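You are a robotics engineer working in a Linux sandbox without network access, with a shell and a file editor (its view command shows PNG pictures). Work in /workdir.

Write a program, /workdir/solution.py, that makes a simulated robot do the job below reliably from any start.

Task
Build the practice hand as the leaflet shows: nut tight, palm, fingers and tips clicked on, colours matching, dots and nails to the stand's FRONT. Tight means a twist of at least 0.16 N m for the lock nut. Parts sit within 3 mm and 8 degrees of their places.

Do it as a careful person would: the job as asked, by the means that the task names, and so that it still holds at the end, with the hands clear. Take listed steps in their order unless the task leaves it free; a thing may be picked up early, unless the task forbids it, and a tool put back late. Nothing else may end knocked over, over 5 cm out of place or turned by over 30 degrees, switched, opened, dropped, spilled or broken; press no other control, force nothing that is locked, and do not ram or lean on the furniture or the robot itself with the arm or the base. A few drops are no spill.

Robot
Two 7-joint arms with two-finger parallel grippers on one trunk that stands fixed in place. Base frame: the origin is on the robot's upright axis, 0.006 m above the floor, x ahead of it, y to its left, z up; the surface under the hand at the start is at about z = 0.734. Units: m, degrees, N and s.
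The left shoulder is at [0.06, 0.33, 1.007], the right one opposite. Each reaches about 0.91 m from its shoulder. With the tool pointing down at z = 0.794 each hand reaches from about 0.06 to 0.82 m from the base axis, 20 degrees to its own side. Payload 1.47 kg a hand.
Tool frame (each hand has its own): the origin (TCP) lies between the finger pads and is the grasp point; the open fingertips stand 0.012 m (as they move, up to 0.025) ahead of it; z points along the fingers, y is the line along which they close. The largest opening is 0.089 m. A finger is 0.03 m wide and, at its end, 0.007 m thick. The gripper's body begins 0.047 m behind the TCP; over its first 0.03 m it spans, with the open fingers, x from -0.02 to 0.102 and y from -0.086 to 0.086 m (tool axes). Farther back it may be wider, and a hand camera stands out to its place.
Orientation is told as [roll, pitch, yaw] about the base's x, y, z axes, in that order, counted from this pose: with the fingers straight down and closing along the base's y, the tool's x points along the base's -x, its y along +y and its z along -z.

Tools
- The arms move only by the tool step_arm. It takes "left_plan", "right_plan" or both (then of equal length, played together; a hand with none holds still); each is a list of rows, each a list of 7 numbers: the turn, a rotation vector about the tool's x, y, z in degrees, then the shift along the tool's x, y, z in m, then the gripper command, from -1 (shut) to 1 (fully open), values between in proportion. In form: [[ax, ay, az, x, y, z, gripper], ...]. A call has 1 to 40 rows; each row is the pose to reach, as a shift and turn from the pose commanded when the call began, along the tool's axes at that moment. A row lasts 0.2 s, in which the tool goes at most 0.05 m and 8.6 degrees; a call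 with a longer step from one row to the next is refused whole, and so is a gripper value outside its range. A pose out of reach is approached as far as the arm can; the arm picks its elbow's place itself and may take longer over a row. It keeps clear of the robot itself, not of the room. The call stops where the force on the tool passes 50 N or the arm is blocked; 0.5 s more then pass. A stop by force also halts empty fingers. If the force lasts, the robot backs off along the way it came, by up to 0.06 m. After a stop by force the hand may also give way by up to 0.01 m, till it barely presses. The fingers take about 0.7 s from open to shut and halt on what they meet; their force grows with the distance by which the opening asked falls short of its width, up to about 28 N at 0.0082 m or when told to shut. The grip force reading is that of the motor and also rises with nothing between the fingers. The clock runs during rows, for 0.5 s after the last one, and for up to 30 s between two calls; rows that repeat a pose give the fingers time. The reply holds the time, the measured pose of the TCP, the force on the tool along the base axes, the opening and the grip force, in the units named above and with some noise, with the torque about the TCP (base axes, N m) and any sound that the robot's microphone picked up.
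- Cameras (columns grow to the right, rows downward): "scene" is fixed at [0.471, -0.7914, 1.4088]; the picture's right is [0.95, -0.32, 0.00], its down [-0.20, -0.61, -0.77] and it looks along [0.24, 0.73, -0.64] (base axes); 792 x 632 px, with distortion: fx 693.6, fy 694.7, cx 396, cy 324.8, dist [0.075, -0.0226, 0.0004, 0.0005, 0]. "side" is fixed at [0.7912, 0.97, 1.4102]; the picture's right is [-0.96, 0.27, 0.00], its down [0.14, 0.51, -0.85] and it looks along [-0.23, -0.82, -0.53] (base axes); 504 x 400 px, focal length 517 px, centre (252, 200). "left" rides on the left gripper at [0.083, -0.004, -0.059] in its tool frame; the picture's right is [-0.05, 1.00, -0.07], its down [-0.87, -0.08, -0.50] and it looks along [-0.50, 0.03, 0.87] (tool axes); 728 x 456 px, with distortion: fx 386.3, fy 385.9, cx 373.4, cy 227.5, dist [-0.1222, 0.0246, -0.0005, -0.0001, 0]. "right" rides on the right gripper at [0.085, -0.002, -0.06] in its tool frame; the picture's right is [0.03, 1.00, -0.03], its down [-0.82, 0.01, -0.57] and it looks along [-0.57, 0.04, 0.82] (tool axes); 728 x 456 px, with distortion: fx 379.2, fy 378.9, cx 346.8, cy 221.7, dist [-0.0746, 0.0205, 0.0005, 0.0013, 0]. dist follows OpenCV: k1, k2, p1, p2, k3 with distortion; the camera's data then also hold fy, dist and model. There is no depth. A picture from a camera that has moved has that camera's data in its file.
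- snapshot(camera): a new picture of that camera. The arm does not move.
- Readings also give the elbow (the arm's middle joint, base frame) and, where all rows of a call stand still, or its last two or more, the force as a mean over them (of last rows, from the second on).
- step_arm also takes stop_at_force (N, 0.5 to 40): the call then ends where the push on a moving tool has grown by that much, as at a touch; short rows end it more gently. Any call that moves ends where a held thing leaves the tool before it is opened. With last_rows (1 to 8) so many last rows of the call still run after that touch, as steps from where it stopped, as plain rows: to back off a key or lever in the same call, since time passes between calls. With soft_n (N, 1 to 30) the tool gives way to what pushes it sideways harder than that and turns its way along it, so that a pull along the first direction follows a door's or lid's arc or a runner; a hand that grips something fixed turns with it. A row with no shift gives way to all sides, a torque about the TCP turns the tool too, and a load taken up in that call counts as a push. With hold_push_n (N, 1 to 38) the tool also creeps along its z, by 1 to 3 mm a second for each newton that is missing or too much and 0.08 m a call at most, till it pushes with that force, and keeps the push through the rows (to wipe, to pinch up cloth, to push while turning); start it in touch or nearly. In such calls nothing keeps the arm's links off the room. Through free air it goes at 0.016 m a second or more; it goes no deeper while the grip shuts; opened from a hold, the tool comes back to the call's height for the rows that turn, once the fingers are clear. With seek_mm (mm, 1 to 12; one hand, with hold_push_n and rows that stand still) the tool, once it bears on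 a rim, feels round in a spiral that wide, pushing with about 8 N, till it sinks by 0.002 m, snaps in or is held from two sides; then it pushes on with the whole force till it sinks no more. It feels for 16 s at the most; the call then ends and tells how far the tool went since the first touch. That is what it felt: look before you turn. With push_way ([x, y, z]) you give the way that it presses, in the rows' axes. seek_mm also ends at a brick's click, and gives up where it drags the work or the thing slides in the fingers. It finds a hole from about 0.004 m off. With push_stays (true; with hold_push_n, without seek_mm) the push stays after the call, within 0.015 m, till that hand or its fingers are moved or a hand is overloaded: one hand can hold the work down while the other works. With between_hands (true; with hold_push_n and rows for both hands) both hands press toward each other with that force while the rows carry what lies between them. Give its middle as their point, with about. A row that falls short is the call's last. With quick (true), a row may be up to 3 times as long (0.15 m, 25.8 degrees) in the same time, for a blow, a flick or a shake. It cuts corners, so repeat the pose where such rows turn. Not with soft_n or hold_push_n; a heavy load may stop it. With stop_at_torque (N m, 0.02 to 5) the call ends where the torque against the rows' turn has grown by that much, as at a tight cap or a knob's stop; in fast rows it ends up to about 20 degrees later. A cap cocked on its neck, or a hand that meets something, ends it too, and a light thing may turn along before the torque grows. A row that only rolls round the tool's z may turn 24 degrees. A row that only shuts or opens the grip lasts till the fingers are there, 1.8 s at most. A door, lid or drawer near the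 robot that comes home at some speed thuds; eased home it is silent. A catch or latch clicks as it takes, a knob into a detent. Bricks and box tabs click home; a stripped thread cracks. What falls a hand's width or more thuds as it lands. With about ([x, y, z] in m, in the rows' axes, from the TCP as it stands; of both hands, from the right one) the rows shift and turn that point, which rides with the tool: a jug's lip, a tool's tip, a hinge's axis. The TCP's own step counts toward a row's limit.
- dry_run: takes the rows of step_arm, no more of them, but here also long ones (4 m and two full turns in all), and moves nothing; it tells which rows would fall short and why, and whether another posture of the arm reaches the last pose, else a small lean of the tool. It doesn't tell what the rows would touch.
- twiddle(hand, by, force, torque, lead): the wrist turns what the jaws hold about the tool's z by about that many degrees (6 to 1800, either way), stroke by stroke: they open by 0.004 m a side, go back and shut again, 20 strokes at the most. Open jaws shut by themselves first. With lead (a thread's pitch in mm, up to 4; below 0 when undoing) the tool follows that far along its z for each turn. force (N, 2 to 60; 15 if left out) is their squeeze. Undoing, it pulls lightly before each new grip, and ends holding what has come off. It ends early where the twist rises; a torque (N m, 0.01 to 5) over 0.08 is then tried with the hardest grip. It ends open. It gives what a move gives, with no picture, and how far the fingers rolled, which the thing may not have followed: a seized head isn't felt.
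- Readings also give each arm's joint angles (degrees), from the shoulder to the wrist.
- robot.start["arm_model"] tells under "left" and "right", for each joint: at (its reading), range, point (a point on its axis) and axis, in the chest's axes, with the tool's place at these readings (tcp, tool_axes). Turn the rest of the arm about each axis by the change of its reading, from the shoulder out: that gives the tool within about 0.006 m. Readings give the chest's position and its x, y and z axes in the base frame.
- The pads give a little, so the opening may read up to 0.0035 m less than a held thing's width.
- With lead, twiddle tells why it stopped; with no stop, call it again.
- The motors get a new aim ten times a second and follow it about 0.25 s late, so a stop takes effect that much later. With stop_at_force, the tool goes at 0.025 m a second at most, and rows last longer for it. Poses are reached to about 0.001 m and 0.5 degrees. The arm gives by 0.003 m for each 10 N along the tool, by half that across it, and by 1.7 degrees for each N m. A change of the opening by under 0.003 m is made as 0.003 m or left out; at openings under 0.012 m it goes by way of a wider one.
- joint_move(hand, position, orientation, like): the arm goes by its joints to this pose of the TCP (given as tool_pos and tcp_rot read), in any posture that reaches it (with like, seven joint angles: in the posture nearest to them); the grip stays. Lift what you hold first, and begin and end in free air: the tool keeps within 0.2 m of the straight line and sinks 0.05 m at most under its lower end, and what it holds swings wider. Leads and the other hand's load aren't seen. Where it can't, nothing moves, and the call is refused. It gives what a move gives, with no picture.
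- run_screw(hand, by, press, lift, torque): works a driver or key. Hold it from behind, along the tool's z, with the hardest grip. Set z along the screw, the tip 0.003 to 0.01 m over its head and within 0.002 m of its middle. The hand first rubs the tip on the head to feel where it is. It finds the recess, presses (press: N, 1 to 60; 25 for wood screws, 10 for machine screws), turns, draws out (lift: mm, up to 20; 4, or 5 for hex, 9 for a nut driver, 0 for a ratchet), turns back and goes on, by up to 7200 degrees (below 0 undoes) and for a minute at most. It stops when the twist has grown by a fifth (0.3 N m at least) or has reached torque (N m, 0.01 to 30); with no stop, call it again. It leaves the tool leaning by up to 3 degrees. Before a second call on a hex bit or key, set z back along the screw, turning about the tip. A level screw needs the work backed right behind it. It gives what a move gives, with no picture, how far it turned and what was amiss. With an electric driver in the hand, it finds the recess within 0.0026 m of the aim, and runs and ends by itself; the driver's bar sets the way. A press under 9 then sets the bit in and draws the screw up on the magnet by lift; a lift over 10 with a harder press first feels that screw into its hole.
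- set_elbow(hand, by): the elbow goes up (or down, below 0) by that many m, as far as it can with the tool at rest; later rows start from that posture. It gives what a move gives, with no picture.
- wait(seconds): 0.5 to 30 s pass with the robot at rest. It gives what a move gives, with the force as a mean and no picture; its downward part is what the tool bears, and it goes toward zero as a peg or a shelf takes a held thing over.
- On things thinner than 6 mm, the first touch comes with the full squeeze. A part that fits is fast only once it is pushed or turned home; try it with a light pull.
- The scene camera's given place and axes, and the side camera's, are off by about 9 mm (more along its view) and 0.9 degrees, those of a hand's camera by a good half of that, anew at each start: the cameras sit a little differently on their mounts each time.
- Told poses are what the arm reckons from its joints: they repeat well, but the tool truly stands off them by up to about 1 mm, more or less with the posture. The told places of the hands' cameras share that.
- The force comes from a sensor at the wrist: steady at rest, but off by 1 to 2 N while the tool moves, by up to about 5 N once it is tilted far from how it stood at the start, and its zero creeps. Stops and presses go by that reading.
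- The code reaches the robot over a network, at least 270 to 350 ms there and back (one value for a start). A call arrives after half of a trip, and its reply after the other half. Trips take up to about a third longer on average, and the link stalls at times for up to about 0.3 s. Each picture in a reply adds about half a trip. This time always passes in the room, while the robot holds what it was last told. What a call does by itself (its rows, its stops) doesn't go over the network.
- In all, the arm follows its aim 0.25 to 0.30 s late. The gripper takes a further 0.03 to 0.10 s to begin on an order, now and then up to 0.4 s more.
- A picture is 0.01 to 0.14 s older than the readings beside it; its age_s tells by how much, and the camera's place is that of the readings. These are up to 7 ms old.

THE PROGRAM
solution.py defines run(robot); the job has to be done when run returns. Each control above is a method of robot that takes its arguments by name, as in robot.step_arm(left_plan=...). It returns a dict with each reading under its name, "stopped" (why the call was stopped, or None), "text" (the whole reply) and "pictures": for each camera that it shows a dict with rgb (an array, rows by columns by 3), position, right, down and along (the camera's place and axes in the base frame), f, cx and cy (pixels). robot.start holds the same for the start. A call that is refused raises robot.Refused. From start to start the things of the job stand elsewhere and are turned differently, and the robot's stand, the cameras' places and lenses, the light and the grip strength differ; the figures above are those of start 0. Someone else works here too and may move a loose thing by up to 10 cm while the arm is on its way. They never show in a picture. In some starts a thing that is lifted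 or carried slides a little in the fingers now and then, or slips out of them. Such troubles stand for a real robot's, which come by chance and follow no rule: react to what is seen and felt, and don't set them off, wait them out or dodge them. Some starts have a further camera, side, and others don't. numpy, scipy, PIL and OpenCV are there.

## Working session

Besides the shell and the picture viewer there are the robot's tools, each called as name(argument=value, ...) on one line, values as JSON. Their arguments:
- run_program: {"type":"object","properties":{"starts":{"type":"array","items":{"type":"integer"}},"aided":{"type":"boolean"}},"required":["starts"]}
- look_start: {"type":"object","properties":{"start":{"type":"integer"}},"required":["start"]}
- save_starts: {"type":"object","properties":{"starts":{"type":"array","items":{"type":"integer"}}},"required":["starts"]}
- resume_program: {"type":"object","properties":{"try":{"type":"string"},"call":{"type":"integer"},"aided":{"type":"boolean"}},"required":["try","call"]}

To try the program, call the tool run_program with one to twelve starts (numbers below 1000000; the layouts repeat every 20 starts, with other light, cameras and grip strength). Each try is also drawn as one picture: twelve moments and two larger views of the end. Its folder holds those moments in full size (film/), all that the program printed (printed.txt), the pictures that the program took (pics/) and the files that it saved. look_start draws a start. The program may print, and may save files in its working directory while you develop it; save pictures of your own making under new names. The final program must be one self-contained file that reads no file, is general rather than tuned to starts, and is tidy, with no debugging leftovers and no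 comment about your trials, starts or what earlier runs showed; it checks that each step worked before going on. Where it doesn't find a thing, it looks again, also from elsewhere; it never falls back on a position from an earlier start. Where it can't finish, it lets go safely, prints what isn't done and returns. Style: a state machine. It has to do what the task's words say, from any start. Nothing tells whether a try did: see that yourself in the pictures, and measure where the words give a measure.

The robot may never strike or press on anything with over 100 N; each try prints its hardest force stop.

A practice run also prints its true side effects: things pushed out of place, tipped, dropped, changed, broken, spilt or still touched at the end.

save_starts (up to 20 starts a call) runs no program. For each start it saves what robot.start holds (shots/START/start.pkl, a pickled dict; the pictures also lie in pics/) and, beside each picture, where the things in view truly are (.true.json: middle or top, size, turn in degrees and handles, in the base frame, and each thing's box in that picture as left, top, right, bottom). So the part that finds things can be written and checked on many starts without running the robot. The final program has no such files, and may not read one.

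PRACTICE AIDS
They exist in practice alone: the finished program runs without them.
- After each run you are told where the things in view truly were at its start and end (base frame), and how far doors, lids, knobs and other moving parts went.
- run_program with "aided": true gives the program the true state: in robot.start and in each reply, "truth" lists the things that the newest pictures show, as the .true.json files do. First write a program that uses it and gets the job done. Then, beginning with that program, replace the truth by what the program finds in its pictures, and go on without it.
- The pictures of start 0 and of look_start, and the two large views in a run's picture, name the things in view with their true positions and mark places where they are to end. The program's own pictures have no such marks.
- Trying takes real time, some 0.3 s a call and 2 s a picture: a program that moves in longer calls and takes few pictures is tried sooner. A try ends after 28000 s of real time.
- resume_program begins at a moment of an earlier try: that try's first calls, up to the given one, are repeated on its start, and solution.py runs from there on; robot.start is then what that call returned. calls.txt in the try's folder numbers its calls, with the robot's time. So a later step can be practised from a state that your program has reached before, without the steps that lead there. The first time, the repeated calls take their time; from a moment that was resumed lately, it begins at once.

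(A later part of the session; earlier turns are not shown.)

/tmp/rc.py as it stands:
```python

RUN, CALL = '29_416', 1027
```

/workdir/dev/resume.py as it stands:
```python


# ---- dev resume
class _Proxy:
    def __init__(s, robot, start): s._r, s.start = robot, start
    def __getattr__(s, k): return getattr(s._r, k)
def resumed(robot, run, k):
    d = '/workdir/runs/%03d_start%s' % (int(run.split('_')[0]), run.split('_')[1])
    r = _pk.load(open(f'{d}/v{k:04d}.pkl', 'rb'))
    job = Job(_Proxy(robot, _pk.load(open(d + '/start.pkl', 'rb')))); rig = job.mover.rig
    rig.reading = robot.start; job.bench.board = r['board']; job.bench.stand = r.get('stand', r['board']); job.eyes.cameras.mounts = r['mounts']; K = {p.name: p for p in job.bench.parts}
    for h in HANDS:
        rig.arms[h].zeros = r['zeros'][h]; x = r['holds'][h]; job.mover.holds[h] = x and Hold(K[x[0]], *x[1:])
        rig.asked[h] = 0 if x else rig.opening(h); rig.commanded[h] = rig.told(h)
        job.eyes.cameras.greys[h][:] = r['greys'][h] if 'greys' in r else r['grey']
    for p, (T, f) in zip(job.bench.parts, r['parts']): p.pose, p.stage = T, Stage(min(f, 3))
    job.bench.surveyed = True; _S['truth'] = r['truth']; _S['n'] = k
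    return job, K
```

run_program(starts=[504,505,506,507,512,515,518,519,516,514,517,501], aided=true)

```text
start 504: the program ran to its end; ended at 2439 s after 1328 calls; force stops 0; side effects: none; picture: runs/031_start504/film.png
truly, at the start (base frame, m): wrist collar middle [0.582, 0.078, 0.764], turned 89.0 degrees; wrist sleeve middle [0.657, -0.312, 0.783], turned -139.0 degrees; lock nut middle [0.647, 0.334, 0.763], turned 98.0 degrees; practice palm middle [0.704, -0.14, 0.772], turned -27.0 degrees; practice thumb middle [0.79, 0.288, 0.767], turned 127.0 degrees; practice index finger middle [0.762, 0.389, 0.785], turned 173.0 degrees; practice middle finger middle [0.753, 0.191, 0.766], turned 111.0 degrees; practice ring finger middle [0.746, 0.332, 0.786], turned -73.0 degrees; practice little finger middle [0.741, 0.22, 0.779], turned 2.0 degrees; red nail fingertip middle [0.573, -0.152, 0.767], turned -155.0 degrees; pink nail fingertip middle [0.601, -0.293, 0.765], turned 84.0 degrees; purple nail fingertip middle [0.578, -0.016, 0.766], turned 11.0 degrees; teal nail fingertip middle [0.583, -0.196, 0.765], turned -134.0 degrees; yellow nail fingertip middle [0.78, -0.108, 0.764], turned 138.0 degrees; practice hand stand middle [0.702, 0.062, 0.812], turned -94.0 degrees; practice hand board middle [0.712, 0.061, 0.757], turned -94.0 degrees
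truly, at the end (base frame, m): wrist collar middle [0.702, 0.062, 0.784], turned -161.0 degrees; wrist sleeve middle [0.701, 0.063, 0.809], turned -105.0 degrees; lock nut middle [0.701, 0.062, 0.841], turned -34.0 degrees; practice palm middle [0.701, 0.048, 0.901], turned -93.0 degrees; practice thumb middle [0.698, 0.001, 0.913], turned -93.0 degrees; practice index finger middle [0.699, 0.027, 0.967], turned -96.0 degrees; practice middle finger middle [0.701, 0.05, 0.972], turned -94.0 degrees; practice ring finger middle [0.702, 0.073, 0.969], turned -92.0 degrees; practice little finger middle [0.703, 0.096, 0.961], turned -93.0 degrees; red nail fingertip middle [0.697, 0.001, 0.942], turned -93.0 degrees; pink nail fingertip middle [0.699, 0.028, 1.003], turned -95.0 degrees; purple nail fingertip middle [0.7, 0.05, 1.012], turned -91.0 degrees; teal nail fingertip middle [0.702, 0.073, 1.005], turned -89.0 degrees; yellow nail fingertip middle [0.704, 0.097, 0.992], turned -92.0 degrees; guest towel middle [0.612, -0.514, 0.77], its own corners [[0.571, -0.463, 0.752], [0.627, -0.529, 0.756], [0.684, -0.618, 0.755], [0.67, -0.411, 0.755]], 35% lying open
The practice hand is built.

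start 505: the program ran to its end; ended at 2491 s after 1272 calls; force stops 0; side effects: none; picture: runs/031_start505/film.png
truly, at the start (base frame, m): wrist collar middle [0.535, 0.234, 0.755], turned -74.0 degrees; wrist sleeve middle [0.741, -0.241, 0.777], turned -115.0 degrees; lock nut middle [0.593, 0.38, 0.757], turned 112.0 degrees; practice palm middle [0.766, -0.037, 0.802], turned -85.0 degrees; practice thumb middle [0.658, 0.305, 0.761], turned -60.0 degrees; practice index finger middle [0.686, 0.464, 0.779], turned -135.0 degrees; practice middle finger middle [0.716, 0.259, 0.76], turned 123.0 degrees; practice ring finger middle [0.686, 0.41, 0.76], turned -178.0 degrees; practice little finger middle [0.705, 0.291, 0.773], turned 41.0 degrees; red nail fingertip middle [0.611, -0.082, 0.76], turned 1.0 degrees; pink nail fingertip middle [0.6, -0.185, 0.759], turned 94.0 degrees; purple nail fingertip middle [0.634, -0.023, 0.759], turned -110.0 degrees; teal nail fingertip middle [0.612, -0.29, 0.751], turned 46.0 degrees; yellow nail fingertip middle [0.554, -0.072, 0.75], turned 119.0 degrees; practice hand stand middle [0.69, 0.13, 0.805], turned -85.0 degrees; practice hand board middle [0.7, 0.131, 0.751], turned -85.0 degrees
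truly, at the end (base frame, m): wrist collar middle [0.69, 0.13, 0.778], turned 41.0 degrees; wrist sleeve middle [0.69, 0.131, 0.803], turned -98.0 degrees; lock nut middle [0.69, 0.131, 0.835], turned 29.0 degrees; practice palm middle [0.691, 0.117, 0.894], turned -84.0 degrees; practice thumb middle [0.696, 0.07, 0.907], turned -84.0 degrees; practice index finger middle [0.693, 0.096, 0.961], turned -85.0 degrees; practice middle finger middle [0.691, 0.119, 0.966], turned -85.0 degrees; practice ring finger middle [0.689, 0.142, 0.963], turned -85.0 degrees; practice little finger middle [0.686, 0.165, 0.955], turned -85.0 degrees; red nail fingertip middle [0.695, 0.07, 0.934], turned -80.0 degrees; pink nail fingertip middle [0.693, 0.096, 0.996], turned -88.0 degrees; purple nail fingertip middle [0.69, 0.119, 1.005], turned -84.0 degrees; teal nail fingertip middle [0.688, 0.142, 0.999], turned -88.0 degrees; yellow nail fingertip middle [0.686, 0.165, 0.985], turned -85.0 degrees; guest towel middle [0.691, -0.452, 0.764], its own corners [[0.642, -0.409, 0.746], [0.708, -0.465, 0.749], [0.778, -0.544, 0.749], [0.732, -0.342, 0.748]], 35% lying open
pick: no free way for the right arm
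The practice hand is built.

start 506: the program ran to its end; ended at 2281 s after 1232 calls; force stops 0; side effects: none; picture: runs/031_start506/film.png
truly, at the start (base frame, m): wrist collar middle [0.859, 0.123, 0.748], turned 63.0 degrees; wrist sleeve middle [0.647, -0.113, 0.767], turned 70.0 degrees; lock nut middle [0.676, 0.351, 0.747], turned 75.0 degrees; practice palm middle [0.741, -0.081, 0.756], turned 51.0 degrees; practice thumb middle [0.784, 0.301, 0.751], turned 5.0 degrees; practice index finger middle [0.755, 0.414, 0.769], turned -86.0 degrees; practice middle finger middle [0.749, 0.189, 0.773], turned 154.0 degrees; practice ring finger middle [0.746, 0.351, 0.77], turned -169.0 degrees; practice little finger middle [0.748, 0.259, 0.763], turned -1.0 degrees; red nail fingertip middle [0.694, -0.344, 0.742], turned 95.0 degrees; pink nail fingertip middle [0.781, -0.277, 0.749], turned 2.0 degrees; purple nail fingertip middle [0.587, -0.006, 0.746], turned 95.0 degrees; teal nail fingertip middle [0.582, -0.286, 0.741], turned 176.0 degrees; yellow nail fingertip middle [0.627, -0.218, 0.748], turned -35.0 degrees; practice hand stand middle [0.724, 0.083, 0.795], turned -89.0 degrees; practice hand board middle [0.734, 0.083, 0.741], turned -89.0 degrees
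truly, at the end (base frame, m): wrist collar middle [0.724, 0.082, 0.768], turned 60.0 degrees; wrist sleeve middle [0.724, 0.083, 0.793], turned 99.0 degrees; lock nut middle [0.724, 0.083, 0.825], turned -61.0 degrees; practice palm middle [0.724, 0.069, 0.885], turned -88.0 degrees; practice thumb middle [0.726, 0.022, 0.897], turned -88.0 degrees; practice index finger middle [0.725, 0.048, 0.951], turned -89.0 degrees; practice middle finger middle [0.724, 0.071, 0.956], turned -89.0 degrees; practice ring finger middle [0.723, 0.094, 0.953], turned -88.0 degrees; practice little finger middle [0.723, 0.117, 0.945], turned -89.0 degrees; red nail fingertip middle [0.725, 0.022, 0.924], turned -91.0 degrees; pink nail fingertip middle [0.724, 0.048, 0.986], turned -92.0 degrees; purple nail fingertip middle [0.724, 0.071, 0.996], turned -86.0 degrees; teal nail fingertip middle [0.723, 0.094, 0.99], turned -83.0 degrees; yellow nail fingertip middle [0.722, 0.118, 0.975], turned -87.0 degrees; guest towel middle [0.685, -0.498, 0.754], its own corners [[0.64, -0.451, 0.736], [0.701, -0.512, 0.739], [0.766, -0.596, 0.739], [0.734, -0.391, 0.739]], 35% lying open
The practice hand is built.

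start 507: the program ran to its end; ended at 4450 s after 2632 calls; force stops 0; side effects: hand thumb tip on the floor; picture: runs/031_start507/film.png
truly, at the start (base frame, m): wrist collar middle [0.555, 0.314, 0.755], turned -12.0 degrees; wrist sleeve middle [0.711, -0.167, 0.778], turned -32.0 degrees; lock nut middle [0.645, 0.337, 0.758], turned -28.0 degrees; practice palm middle [0.79, -0.147, 0.769], turned -131.0 degrees; practice thumb middle [0.594, 0.192, 0.762], turned 112.0 degrees; practice index finger middle [0.731, 0.387, 0.76], turned -46.0 degrees; practice middle finger middle [0.75, 0.148, 0.784], turned -7.0 degrees; practice ring finger middle [0.733, 0.33, 0.781], turned 33.0 degrees; practice little finger middle [0.747, 0.232, 0.759], turned -77.0 degrees; red nail fingertip middle [0.597, -0.242, 0.757], turned 70.0 degrees; pink nail fingertip middle [0.666, -0.371, 0.752], turned 22.0 degrees; purple nail fingertip middle [0.709, -0.084, 0.76], turned -161.0 degrees; teal nail fingertip middle [0.657, -0.152, 0.76], turned -73.0 degrees; yellow nail fingertip middle [0.73, -0.331, 0.759], turned -110.0 degrees
truly, at the end (base frame, m): wrist collar middle [0.722, 0.048, 0.779], turned 65.0 degrees; wrist sleeve middle [0.722, 0.047, 0.804], turned 6.0 degrees; lock nut middle [0.722, 0.047, 0.836], turned -111.0 degrees; practice palm middle [0.723, 0.034, 0.895], turned -85.0 degrees; practice thumb middle [0.727, -0.014, 0.908], turned -84.0 degrees; practice index finger middle [0.725, 0.013, 0.962], turned -87.0 degrees; practice middle finger middle [0.723, 0.036, 0.966], turned -85.0 degrees; practice ring finger middle [0.721, 0.059, 0.963], turned -86.0 degrees; practice little finger middle [0.719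, 0.082, 0.956], turned -85.0 degrees; red nail fingertip middle [0.175, -0.247, 0.013], turned 162.0 degrees; pink nail fingertip middle [0.666, -0.371, 0.752], turned 22.0 degrees; purple nail fingertip middle [0.709, -0.084, 0.76], turned -161.0 degrees; teal nail fingertip middle [0.638, -0.177, 0.76], turned -72.0 degrees; yellow nail fingertip middle [0.73, -0.331, 0.759], turned -110.0 degrees; guest towel middle [0.701, -0.535, 0.765], its own corners [[0.654, -0.49, 0.746], [0.717, -0.549, 0.75], [0.785, -0.63, 0.749], [0.746, -0.426, 0.749]], 35% lying open; staff t-shirt middle [0.707, 0.596, 0.793], its own corners (two of the hem, then the upper outer ends) [[0.745, 0.697, 0.749], [0.728, 0.664, 0.749], [0.662, 0.69, 0.779], [0.677, 0.691, 0.752]], the middle of its top edge [0.689, 0.536, 0.826], 12% lying open
set_down: the thumb tip slipped out of the jaws
Not done: thumb tip, index tip, middle tip, ring tip, little tip

start 512: the program ran to its end; ended at 2806 s after 1491 calls; force stops 0; side effects: none; picture: runs/031_start512/film.png
truly, at the start (base frame, m): wrist collar middle [0.605, 0.253, 0.757], turned -102.0 degrees; wrist sleeve middle [0.69, -0.309, 0.776], turned 3.0 degrees; lock nut middle [0.615, 0.344, 0.756], turned 32.0 degrees; practice palm middle [0.73, -0.087, 0.767], turned 102.0 degrees; practice thumb middle [0.744, 0.34, 0.76], turned 84.0 degrees; practice index finger middle [0.694, 0.423, 0.777], turned -17.0 degrees; practice middle finger middle [0.723, 0.205, 0.758], turned 7.0 degrees; practice ring finger middle [0.704, 0.365, 0.779], turned 11.0 degrees; practice little finger middle [0.71, 0.294, 0.757], turned -51.0 degrees; red nail fingertip middle [0.663, -0.382, 0.751], turned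 -135.0 degrees; pink nail fingertip middle [0.592, -0.229, 0.758], turned 160.0 degrees; purple nail fingertip middle [0.547, -0.073, 0.75], turned 101.0 degrees; teal nail fingertip middle [0.817, -0.13, 0.757], turned 139.0 degrees; yellow nail fingertip middle [0.655, -0.115, 0.756], turned 60.0 degrees; staff t-shirt middle [0.639, 0.626, 0.791], its own corners (two of the hem, then the upper outer ends) [[0.671, 0.729, 0.747], [0.656, 0.695, 0.747], [0.588, 0.718, 0.776], [0.603, 0.719, 0.749]], the middle of its top edge [0.624, 0.565, 0.824], 12% lying open; wash tub middle [0.633, 0.622, 0.782], turned 6.0 degrees
truly, at the end (base frame, m): wrist collar middle [0.683, 0.079, 0.777], turned -144.0 degrees; wrist sleeve middle [0.683, 0.08, 0.802], turned 20.0 degrees; lock nut middle [0.683, 0.08, 0.834], turned -51.0 degrees; practice palm middle [0.685, 0.066, 0.893], turned -83.0 degrees; practice thumb middle [0.691, 0.019, 0.905], turned -83.0 degrees; practice index finger middle [0.687, 0.046, 0.959], turned -84.0 degrees; practice middle finger middle [0.685, 0.068, 0.964], turned -84.0 degrees; practice ring finger middle [0.682, 0.091, 0.961], turned -83.0 degrees; practice little finger middle [0.679, 0.114, 0.953], turned -83.0 degrees; red nail fingertip middle [0.69, 0.019, 0.934], turned -80.0 degrees; pink nail fingertip middle [0.687, 0.046, 0.995], turned -84.0 degrees; purple nail fingertip middle [0.684, 0.068, 1.004], turned -84.0 degrees; teal nail fingertip middle [0.681, 0.091, 0.998], turned -80.0 degrees; yellow nail fingertip middle [0.678, 0.114, 0.983], turned -78.0 degrees; guest towel middle [0.694, -0.503, 0.762], its own corners [[0.645, -0.461, 0.744], [0.711, -0.516, 0.748], [0.784, -0.594, 0.747], [0.734, -0.392, 0.747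]], 35% lying open; staff t-shirt middle [0.639, 0.626, 0.791], its own corners (two of the hem, then the upper outer ends) [[0.671, 0.729, 0.747], [0.656, 0.695, 0.747], [0.588, 0.718, 0.776], [0.603, 0.719, 0.749]], the middle of its top edge [0.624, 0.565, 0.824], 12% lying open
pick: the palm is no longer where it was
locate: the middle tip is not where it seemed to be
The practice hand is built.

start 515: the program ran to its end; ended at 2411 s after 1304 calls; force stops 0; side effects: none; picture: runs/031_start515/film.png
truly, at the start (base frame, m): wrist collar middle [0.56, 0.447, 0.763], turned 165.0 degrees; wrist sleeve middle [0.676, -0.118, 0.782], turned 32.0 degrees; lock nut middle [0.617, 0.482, 0.762], turned -23.0 degrees; practice palm middle [0.739, -0.015, 0.77], turned -158.0 degrees; practice thumb middle [0.549, 0.18, 0.766], turned -93.0 degrees; practice index finger middle [0.72, 0.531, 0.784], turned 62.0 degrees; practice middle finger middle [0.727, 0.303, 0.788], turned -145.0 degrees; practice ring finger middle [0.721, 0.463, 0.785], turned 83.0 degrees; practice little finger middle [0.706, 0.389, 0.764], turned 146.0 degrees; red nail fingertip middle [0.662, -0.224, 0.757], turned 70.0 degrees; pink nail fingertip middle [0.596, 0.035, 0.764], turned 33.0 degrees; purple nail fingertip middle [0.56, 0.054, 0.764], turned 147.0 degrees; teal nail fingertip middle [0.54, -0.1, 0.756], turned -141.0 degrees; yellow nail fingertip middle [0.712, -0.196, 0.763], turned -47.0 degrees; practice hand stand middle [0.678, 0.192, 0.81], turned -88.0 degrees; practice hand board middle [0.688, 0.192, 0.756], turned -88.0 degrees
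truly, at the end (base frame, m): wrist collar middle [0.677, 0.193, 0.783], turned -157.0 degrees; wrist sleeve middle [0.678, 0.194, 0.808], turned 102.0 degrees; lock nut middle [0.677, 0.193, 0.84], turned -115.0 degrees; practice palm middle [0.677, 0.18, 0.899], turned -91.0 degrees; practice thumb middle [0.677, 0.132, 0.912], turned -94.0 degrees; practice index finger middle [0.677, 0.159, 0.966], turned -92.0 degrees; practice middle finger middle [0.677, 0.182, 0.971], turned -91.0 degrees; practice ring finger middle [0.677, 0.205, 0.968], turned -91.0 degrees; practice little finger middle [0.678, 0.228, 0.96], turned -93.0 degrees; red nail fingertip middle [0.676, 0.132, 0.939], turned -90.0 degrees; pink nail fingertip middle [0.676, 0.159, 1.001], turned -89.0 degrees; purple nail fingertip middle [0.677, 0.182, 1.01], turned -90.0 degrees; teal nail fingertip middle [0.677, 0.205, 1.004], turned -90.0 degrees; yellow nail fingertip middle [0.677, 0.228, 0.989], turned -91.0 degrees; guest towel middle [0.641, -0.389, 0.769], its own corners [[0.596, -0.343, 0.751], [0.657, -0.403, 0.754], [0.723, -0.487, 0.754], [0.69, -0.282, 0.753]], 35% lying open; practice hand stand middle [0.677, 0.193, 0.81], turned -90.0 degrees
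The practice hand is built.

start 518: the program ran to its end; ended at 2476 s after 1295 calls; force stops 0; side effects: none; picture: runs/031_start518/film.png
truly, at the start (base frame, m): wrist collar middle [0.811, 0.365, 0.765], turned 11.0 degrees; wrist sleeve middle [0.681, -0.159, 0.784], turned -143.0 degrees; lock nut middle [0.627, 0.345, 0.764], turned -19.0 degrees; practice palm middle [0.763, -0.08, 0.809], turned -83.0 degrees; practice thumb middle [0.579, 0.259, 0.768], turned 95.0 degrees; practice index finger middle [0.747, 0.399, 0.766], turned 37.0 degrees; practice middle finger middle [0.724, 0.199, 0.79], turned -80.0 degrees; practice ring finger middle [0.717, 0.372, 0.787], turned -93.0 degrees; practice little finger middle [0.743, 0.248, 0.779], turned 10.0 degrees; red nail fingertip middle [0.753, -0.342, 0.759], turned 75.0 degrees; pink nail fingertip middle [0.778, -0.285, 0.766], turned 144.0 degrees; purple nail fingertip middle [0.593, -0.057, 0.766], turned 103.0 degrees; teal nail fingertip middle [0.7, -0.26, 0.766], turned 112.0 degrees; yellow nail fingertip middle [0.618, -0.247, 0.765], turned -113.0 degrees; guest towel middle [0.661, -0.489, 0.771], its own corners [[0.616, -0.443, 0.752], [0.677, -0.503, 0.756], [0.743, -0.587, 0.755], [0.71, -0.382, 0.755]], 35% lying open
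truly, at the end (base frame, m): wrist collar middle [0.698, 0.093, 0.785], turned 4.0 degrees; wrist sleeve middle [0.697, 0.092, 0.81], turned -65.0 degrees; lock nut middle [0.698, 0.092, 0.842], turned -156.0 degrees; practice palm middle [0.698, 0.079, 0.901], turned -89.0 degrees; practice thumb middle [0.699, 0.031, 0.914], turned -89.0 degrees; practice index finger middle [0.698, 0.058, 0.968], turned -91.0 degrees; practice middle finger middle [0.698, 0.081, 0.972], turned -88.0 degrees; practice ring finger middle [0.697, 0.104, 0.969], turned -89.0 degrees; practice little finger middle [0.697, 0.127, 0.962], turned -88.0 degrees; red nail fingertip middle [0.698, 0.031, 0.942], turned -90.0 degrees; pink nail fingertip middle [0.698, 0.058, 1.003], turned -88.0 degrees; purple nail fingertip middle [0.697, 0.081, 1.012], turned -92.0 degrees; teal nail fingertip middle [0.697, 0.104, 1.006], turned -88.0 degrees; yellow nail fingertip middle [0.697, 0.128, 0.991], turned -85.0 degrees; guest towel middle [0.661, -0.489, 0.771], its own corners [[0.616, -0.443, 0.752], [0.677, -0.503, 0.756], [0.743, -0.587, 0.755], [0.71, -0.382, 0.755]], 35% lying open
pick: the collar is no longer where it was
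The practice hand is built.

start 519: the program ran to its end; ended at 2358 s after 1303 calls; force stops 0; side effects: none; picture: runs/031_start519/film.png
truly, at the start (base frame, m): wrist collar middle [0.579, 0.282, 0.764], turned -71.0 degrees; wrist sleeve middle [0.676, -0.161, 0.783], turned 119.0 degrees; lock nut middle [0.625, 0.408, 0.763], turned 57.0 degrees; practice palm middle [0.754, -0.04, 0.773], turned 72.0 degrees; practice thumb middle [0.575, 0.143, 0.767], turned 157.0 degrees; practice index finger middle [0.726, 0.458, 0.766], turned 63.0 degrees; practice middle finger middle [0.751, 0.257, 0.789], turned -19.0 degrees; practice ring finger middle [0.755, 0.418, 0.786], turned 66.0 degrees; practice little finger middle [0.732, 0.322, 0.778], turned 40.0 degrees; red nail fingertip middle [0.665, -0.257, 0.762], turned 153.0 degrees; pink nail fingertip middle [0.582, -0.024, 0.765], turned -55.0 degrees; purple nail fingertip middle [0.574, 0.098, 0.765], turned -39.0 degrees; teal nail fingertip middle [0.686, -0.076, 0.765], turned -141.0 degrees; yellow nail fingertip middle [0.634, -0.312, 0.756], turned 131.0 degrees; practice hand stand middle [0.693, 0.145, 0.811], turned -92.0 degrees; practice hand board middle [0.703, 0.145, 0.756], turned -92.0 degrees
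truly, at the end (base frame, m): wrist collar middle [0.693, 0.146, 0.784], turned -169.0 degrees; wrist sleeve middle [0.693, 0.146, 0.809], turned 71.0 degrees; lock nut middle [0.693, 0.146, 0.841], turned -25.0 degrees; practice palm middle [0.692, 0.132, 0.9], turned -92.0 degrees; practice thumb middle [0.691, 0.085, 0.913], turned -92.0 degrees; practice index finger middle [0.691, 0.111, 0.967], turned -93.0 degrees; practice middle finger middle [0.692, 0.134, 0.971], turned -92.0 degrees; practice ring finger middle [0.693, 0.157, 0.968], turned -94.0 degrees; practice little finger middle [0.694, 0.18, 0.961], turned -90.0 degrees; red nail fingertip middle [0.69, 0.085, 0.94], turned -88.0 degrees; pink nail fingertip middle [0.691, 0.111, 1.002], turned -90.0 degrees; purple nail fingertip middle [0.692, 0.134, 1.012], turned -91.0 degrees; teal nail fingertip middle [0.693, 0.157, 1.005], turned -92.0 degrees; yellow nail fingertip middle [0.694, 0.18, 0.99], turned -88.0 degrees; guest towel middle [0.621, -0.433, 0.77], its own corners [[0.578, -0.383, 0.752], [0.636, -0.448, 0.755], [0.696, -0.535, 0.755], [0.676, -0.328, 0.754]], 35% lying open
The practice hand is built.

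start 516: the program ran to its end; ended at 2838 s after 1529 calls; force stops 0; side effects: none; picture: runs/031_start516/film.png
truly, at the start (base frame, m): wrist collar middle [0.58, 0.204, 0.747], turned 162.0 degrees; wrist sleeve middle [0.586, -0.057, 0.762], turned -124.0 degrees; lock nut middle [0.648, 0.402, 0.75], turned 12.0 degrees; practice palm middle [0.804, -0.033, 0.795], turned -80.0 degrees; practice thumb middle [0.582, 0.342, 0.746], turned 66.0 degrees; practice index finger middle [0.761, 0.469, 0.771], turned -1.0 degrees; practice middle finger middle [0.77, 0.25, 0.776], turned 178.0 degrees; practice ring finger middle [0.762, 0.427, 0.773], turned 41.0 degrees; practice little finger middle [0.768, 0.305, 0.765], turned 118.0 degrees; red nail fingertip middle [0.74, -0.179, 0.753], turned 9.0 degrees; pink nail fingertip middle [0.578, -0.124, 0.744], turned 34.0 degrees; purple nail fingertip middle [0.613, 0.068, 0.752], turned -156.0 degrees; teal nail fingertip middle [0.846, -0.066, 0.751], turned -176.0 degrees; yellow nail fingertip middle [0.749, -0.222, 0.75], turned -146.0 degrees; practice hand stand middle [0.734, 0.138, 0.798], turned -88.0 degrees; practice hand board middle [0.744, 0.138, 0.743], turned -88.0 degrees
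truly, at the end (base frame, m): wrist collar middle [0.734, 0.138, 0.771], turned -90.0 degrees; wrist sleeve middle [0.734, 0.138, 0.796], turned -90.0 degrees; lock nut middle [0.734, 0.138, 0.828], turned -115.0 degrees; practice palm middle [0.735, 0.124, 0.887], turned -88.0 degrees; practice thumb middle [0.737, 0.077, 0.899], turned -87.0 degrees; practice index finger middle [0.736, 0.104, 0.953], turned -87.0 degrees; practice middle finger middle [0.735, 0.127, 0.958], turned -88.0 degrees; practice ring finger middle [0.734, 0.15, 0.955], turned -90.0 degrees; practice little finger middle [0.733, 0.173, 0.947], turned -88.0 degrees; red nail fingertip middle [0.736, 0.077, 0.927], turned -88.0 degrees; pink nail fingertip middle [0.735, 0.104, 0.989], turned -91.0 degrees; purple nail fingertip middle [0.734, 0.127, 0.998], turned -84.0 degrees; teal nail fingertip middle [0.733, 0.149, 0.991], turned -87.0 degrees; yellow nail fingertip middle [0.732, 0.173, 0.977], turned -89.0 degrees; guest towel middle [0.704, -0.444, 0.756], its own corners [[0.658, -0.398, 0.738], [0.72, -0.457, 0.742], [0.787, -0.54, 0.741], [0.751, -0.335, 0.741]], 35% lying open
put_on: the ring finger slipped out of the jaws
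set_down: the ring finger slipped out of the jaws
pick: the thumb tip is no longer where it was
set_down: the little tip slipped out of the jaws
The practice hand is built.

start 514: the program ran to its end; ended at 3558 s after 1856 calls; force stops 0; side effects: none; picture: runs/031_start514/film.png
truly, at the start (base frame, m): wrist collar middle [0.554, 0.291, 0.751], turned 134.0 degrees; wrist sleeve middle [0.557, -0.143, 0.762], turned 9.0 degrees; lock nut middle [0.609, 0.408, 0.75], turned -57.0 degrees; practice palm middle [0.763, -0.012, 0.795], turned -85.0 degrees; practice thumb middle [0.758, 0.453, 0.754], turned -89.0 degrees; practice index finger middle [0.702, 0.489, 0.772], turned -106.0 degrees; practice middle finger middle [0.719, 0.296, 0.753], turned 95.0 degrees; practice ring finger middle [0.708, 0.446, 0.773], turned 7.0 degrees; practice little finger middle [0.727, 0.329, 0.766], turned -6.0 degrees; red nail fingertip middle [0.607, -0.106, 0.754], turned -75.0 degrees; pink nail fingertip middle [0.742, -0.208, 0.752], turned -128.0 degrees; purple nail fingertip middle [0.696, 0.054, 0.753], turned 103.0 degrees; teal nail fingertip middle [0.812, -0.023, 0.752], turned -104.0 degrees; yellow nail fingertip middle [0.605, -0.014, 0.751], turned -62.0 degrees; staff t-shirt middle [0.661, 0.705, 0.786], its own corners (two of the hem, then the upper outer ends) [[0.695, 0.807, 0.742], [0.679, 0.773, 0.742], [0.613, 0.798, 0.771], [0.627, 0.799, 0.744]], the middle of its top edge [0.644, 0.644, 0.819], 12% lying open; wash tub middle [0.655, 0.701, 0.776], turned 5.0 degrees
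truly, at the end (base frame, m): wrist collar middle [0.69, 0.156, 0.771], turned 11.0 degrees; wrist sleeve middle [0.69, 0.156, 0.796], turned 46.0 degrees; lock nut middle [0.689, 0.157, 0.828], turned 179.0 degrees; practice palm middle [0.732, -0.107, 0.793], turned -87.0 degrees; practice thumb middle [0.758, 0.453, 0.754], turned -89.0 degrees; practice index finger middle [0.702, 0.489, 0.772], turned -106.0 degrees; practice middle finger middle [0.719, 0.296, 0.753], turned 95.0 degrees; practice ring finger middle [0.708, 0.446, 0.773], turned 7.0 degrees; practice little finger middle [0.727, 0.329, 0.766], turned -6.0 degrees; red nail fingertip middle [0.607, -0.106, 0.754], turned -75.0 degrees; pink nail fingertip middle [0.742, -0.209, 0.752], turned -128.0 degrees; purple nail fingertip middle [0.696, 0.054, 0.753], turned 103.0 degrees; teal nail fingertip middle [0.813, -0.023, 0.752], turned -104.0 degrees; yellow nail fingertip middle [0.605, -0.014, 0.751], turned -62.0 degrees; guest towel middle [0.683, -0.426, 0.757], its own corners [[0.635, -0.382, 0.739], [0.7, -0.439, 0.742], [0.77, -0.519, 0.742], [0.726, -0.316, 0.742]], 35% lying open
put_on: the palm doesn't show its colour to the front
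locate: the palm is not where it seemed to be
Not done: palm, thumb finger, index finger, middle finger, ring finger, little finger, thumb tip, index tip, middle tip, ring tip, little tip

start 517: the program ran to its end; ended at 2361 s after 1278 calls; force stops 0; side effects: none; picture: runs/031_start517/film.png
truly, at the start (base frame, m): wrist collar middle [0.587, 0.327, 0.752], turned -48.0 degrees; wrist sleeve middle [0.607, -0.118, 0.771], turned -77.0 degrees; lock nut middle [0.614, 0.421, 0.751], turned 70.0 degrees; practice palm middle [0.737, -0.012, 0.762], turned 170.0 degrees; practice thumb middle [0.792, 0.308, 0.755], turned -14.0 degrees; practice index finger middle [0.729, 0.485, 0.773], turned 122.0 degrees; practice middle finger middle [0.737, 0.278, 0.777], turned 6.0 degrees; practice ring finger middle [0.711, 0.429, 0.774], turned 101.0 degrees; practice little finger middle [0.706, 0.346, 0.753], turned -83.0 degrees; red nail fingertip middle [0.737, -0.306, 0.746], turned -143.0 degrees; pink nail fingertip middle [0.711, -0.183, 0.753], turned 156.0 degrees; purple nail fingertip middle [0.597, 0.038, 0.753], turned -48.0 degrees; teal nail fingertip middle [0.668, -0.109, 0.753], turned 87.0 degrees; yellow nail fingertip middle [0.554, -0.077, 0.744], turned 180.0 degrees
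truly, at the end (base frame, m): wrist collar middle [0.702, 0.15, 0.772], turned 29.0 degrees; wrist sleeve middle [0.702, 0.151, 0.797], turned -51.0 degrees; lock nut middle [0.702, 0.151, 0.829], turned -17.0 degrees; practice palm middle [0.703, 0.137, 0.888], turned -86.0 degrees; practice thumb middle [0.706, 0.09, 0.901], turned -87.0 degrees; practice index finger middle [0.704, 0.117, 0.955], turned -88.0 degrees; practice middle finger middle [0.702, 0.139, 0.96], turned -87.0 degrees; practice ring finger middle [0.701, 0.162, 0.957], turned -88.0 degrees; practice little finger middle [0.699, 0.185, 0.949], turned -85.0 degrees; red nail fingertip middle [0.705, 0.09, 0.928], turned -90.0 degrees; pink nail fingertip middle [0.703, 0.117, 0.99], turned -86.0 degrees; purple nail fingertip middle [0.702, 0.139, 1.0], turned -84.0 degrees; teal nail fingertip middle [0.701, 0.162, 0.994], turned -89.0 degrees; yellow nail fingertip middle [0.699, 0.185, 0.978], turned -86.0 degrees; guest towel middle [0.689, -0.432, 0.757], its own corners [[0.641, -0.387, 0.74], [0.705, -0.445, 0.743], [0.775, -0.526, 0.743], [0.733, -0.323, 0.742]], 35% lying open
pick: no free way for the right arm
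The practice hand is built.

start 501: the program ran to its end; ended at 2396 s after 1263 calls; force stops 0; side effects: none; picture: runs/031_start501/film.png
truly, at the start (base frame, m): wrist collar middle [0.605, 0.308, 0.762], turned -22.0 degrees; wrist sleeve middle [0.578, -0.123, 0.781], turned -1.0 degrees; lock nut middle [0.657, 0.379, 0.761], turned -134.0 degrees; practice palm middle [0.726, -0.055, 0.773], turned 26.0 degrees; practice thumb middle [0.697, 0.31, 0.765], turned -163.0 degrees; practice index finger middle [0.771, 0.422, 0.783], turned 84.0 degrees; practice middle finger middle [0.767, 0.2, 0.787], turned 113.0 degrees; practice ring finger middle [0.773, 0.39, 0.784], turned 138.0 degrees; practice little finger middle [0.776, 0.272, 0.777], turned -129.0 degrees; red nail fingertip middle [0.586, -0.316, 0.757], turned 26.0 degrees; pink nail fingertip middle [0.599, -0.244, 0.763], turned -49.0 degrees; purple nail fingertip middle [0.586, 0.052, 0.763], turned 122.0 degrees; teal nail fingertip middle [0.552, -0.314, 0.755], turned -178.0 degrees; yellow nail fingertip middle [0.675, -0.317, 0.754], turned -152.0 degrees; guest towel middle [0.592, -0.465, 0.768], its own corners [[0.553, -0.412, 0.75], [0.606, -0.481, 0.753], [0.659, -0.572, 0.753], [0.654, -0.365, 0.752]], 35% lying open
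truly, at the end (base frame, m): wrist collar middle [0.707, 0.107, 0.782], turned 2.0 degrees; wrist sleeve middle [0.707, 0.107, 0.807], turned 24.0 degrees; lock nut middle [0.707, 0.107, 0.839], turned 133.0 degrees; practice palm middle [0.705, 0.093, 0.899], turned -98.0 degrees; practice thumb middle [0.699, 0.046, 0.911], turned -97.0 degrees; practice index finger middle [0.702, 0.072, 0.965], turned -97.0 degrees; practice middle finger middle [0.705, 0.095, 0.97], turned -98.0 degrees; practice ring finger middle [0.708, 0.118, 0.967], turned -98.0 degrees; practice little finger middle [0.711, 0.141, 0.959], turned -97.0 degrees; red nail fingertip middle [0.698, 0.046, 0.939], turned -98.0 degrees; pink nail fingertip middle [0.701, 0.073, 1.0], turned -101.0 degrees; purple nail fingertip middle [0.704, 0.095, 1.01], turned -96.0 degrees; teal nail fingertip middle [0.708, 0.118, 1.003], turned -99.0 degrees; yellow nail fingertip middle [0.711, 0.141, 0.988], turned -97.0 degrees; guest towel middle [0.592, -0.465, 0.768], its own corners [[0.553, -0.412, 0.75], [0.606, -0.481, 0.753], [0.659, -0.572, 0.753], [0.654, -0.365, 0.752]], 35% lying open
The practice hand is built.
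```

```bash
cd /workdir; ls; ls dev src; wc -l src/*.py; cat dev/L.sh dev/R.sh dev/build.sh; ls runs | tail -30
```

```text
__pycache__
dev
pics
runs
shots
solution.py
src
src_bak1
start0
v
dev:
F.sh
I.sh
L.sh
R.sh
a.txt
a1.py
b.txt
b1.py
b2.py
ba.py
ba4.pkl
base0.py
boards.pkl
build.sh
c1.py
c10.py
c11.py
c2.py
c3.py
c4.py
c9.py
cal.pkl
cal10.pkl
cal11.pkl
cal12.pkl
cal14.pkl
cal17.pkl
cal2.pkl
cal20.pkl
cal21.pkl
cal26.pkl
cal3.pkl
cal4.pkl
cal5.pkl
cal7.pkl
cal8.pkl
cal9.pkl
col1.py
col2.py
cols.pkl
d4.py
data.py
e1.py
e15.py
e17.py
e18.py
e19.py
e20.py
e21.py
e22.py
e23.py
ed.py
ex1.py
ex2.py
ex3.py
f1.py
f2.py
f3.py
f4.py
f5.py
f6.py
f6.sh
f7.py
f8.py
fake.py
found10.pkl
found11.pkl
found12.pkl
found14.pkl
found17.pkl
found2.pkl
found20.pkl
found21.pkl
found26.pkl
found3.pkl
found4.pkl
found5.pkl
found7.pkl
found8.pkl
found9.pkl
full.py
g1.py
g2.py
g3.py
h1.py
h2.py
h3.py
h4.py
held.pkl
i1.py
i2.py
kin0.py
logger.py
m1.py
mon.sh
mont.py
n1.py
p1.py
p2.py
p3.py
p4.py
p5.py
p6.py
q1.py
q2.py
r1.py
rel.py
resume.py
rp.py
s1.py
s2.py
s3.py
s4.py
sf1.py
sf2.py
sf3.py
shapefit.py
t1.py
t10.py
t11.py
t12.py
t2.py
t3.py
t4.py
t5.py
t6.py
t7.py
t8.py
t9.py
truths.py
w1.py
x1.py
y1.py
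y2.py
z1.py

src:
a_geometry.py
b_solids.py
c_parts.py
d_arm.py
e_view.py
f_fit.py
g_calibrate.py
h_bench.py
i_mover.py
j_find.py
k_parts_find.py
l_grasp.py
m_planner.py
n_eyes.py
o_hands.py
p_job.py
   127 src/a_geometry.py
   156 src/b_solids.py
   149 src/c_parts.py
   228 src/d_arm.py
   109 src/e_view.py
   101 src/f_fit.py
   109 src/g_calibrate.py
    63 src/h_bench.py
   218 src/i_mover.py
    95 src/j_find.py
   229 src/k_parts_find.py
   112 src/l_grasp.py
   202 src/m_planner.py
   242 src/n_eyes.py
   329 src/o_hands.py
   148 src/p_job.py
  2617 total
#!/bin/bash
# L.sh 14_3 : compact log
IFS=_ read a b <<< "$1"; f=$(printf "/workdir/runs/%03d_start%s/log.txt" $a $b)
awk '/^  [0-9]/{n=$1} {print (/^  /?"":n" ") $0}' $f | sed -E 's/ \([0-9]s\)//; s/ +/ /g; s/\[ /[/g; s/ \]/]/g; s/ true tilt / T /; s/ tilt / /; s/ yaw /,/g; s/stop_at_force/sf/; s/'"'"'//g; s/ finger/F/g; s/ tip/T/g'
#!/bin/bash
# R.sh run call file : build a resume program
printf "\nRUN, CALL = '%s', %s\n" $1 $2 > /tmp/rc.py; cd /workdir; dev/build.sh dev/logger.py dev/resume.py /tmp/rc.py dev/$3
#!/bin/bash
# usage: build.sh [extra dev files appended after src]
cd /workdir; cat src/*.py "$@" > solution.py; python -m py_compile solution.py && wc -l solution.py
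028_start312
028_start315
028_start316
028_start318
028_start319
029_start400
029_start401
029_start402
029_start403
029_start408
029_start409
029_start410
029_start411
029_start413
029_start414
029_start416
029_start417
030_start416
031_start501
031_start504
031_start505
031_start506
031_start507
031_start512
031_start514
031_start515
031_start516
031_start517
031_start518
031_start519
```

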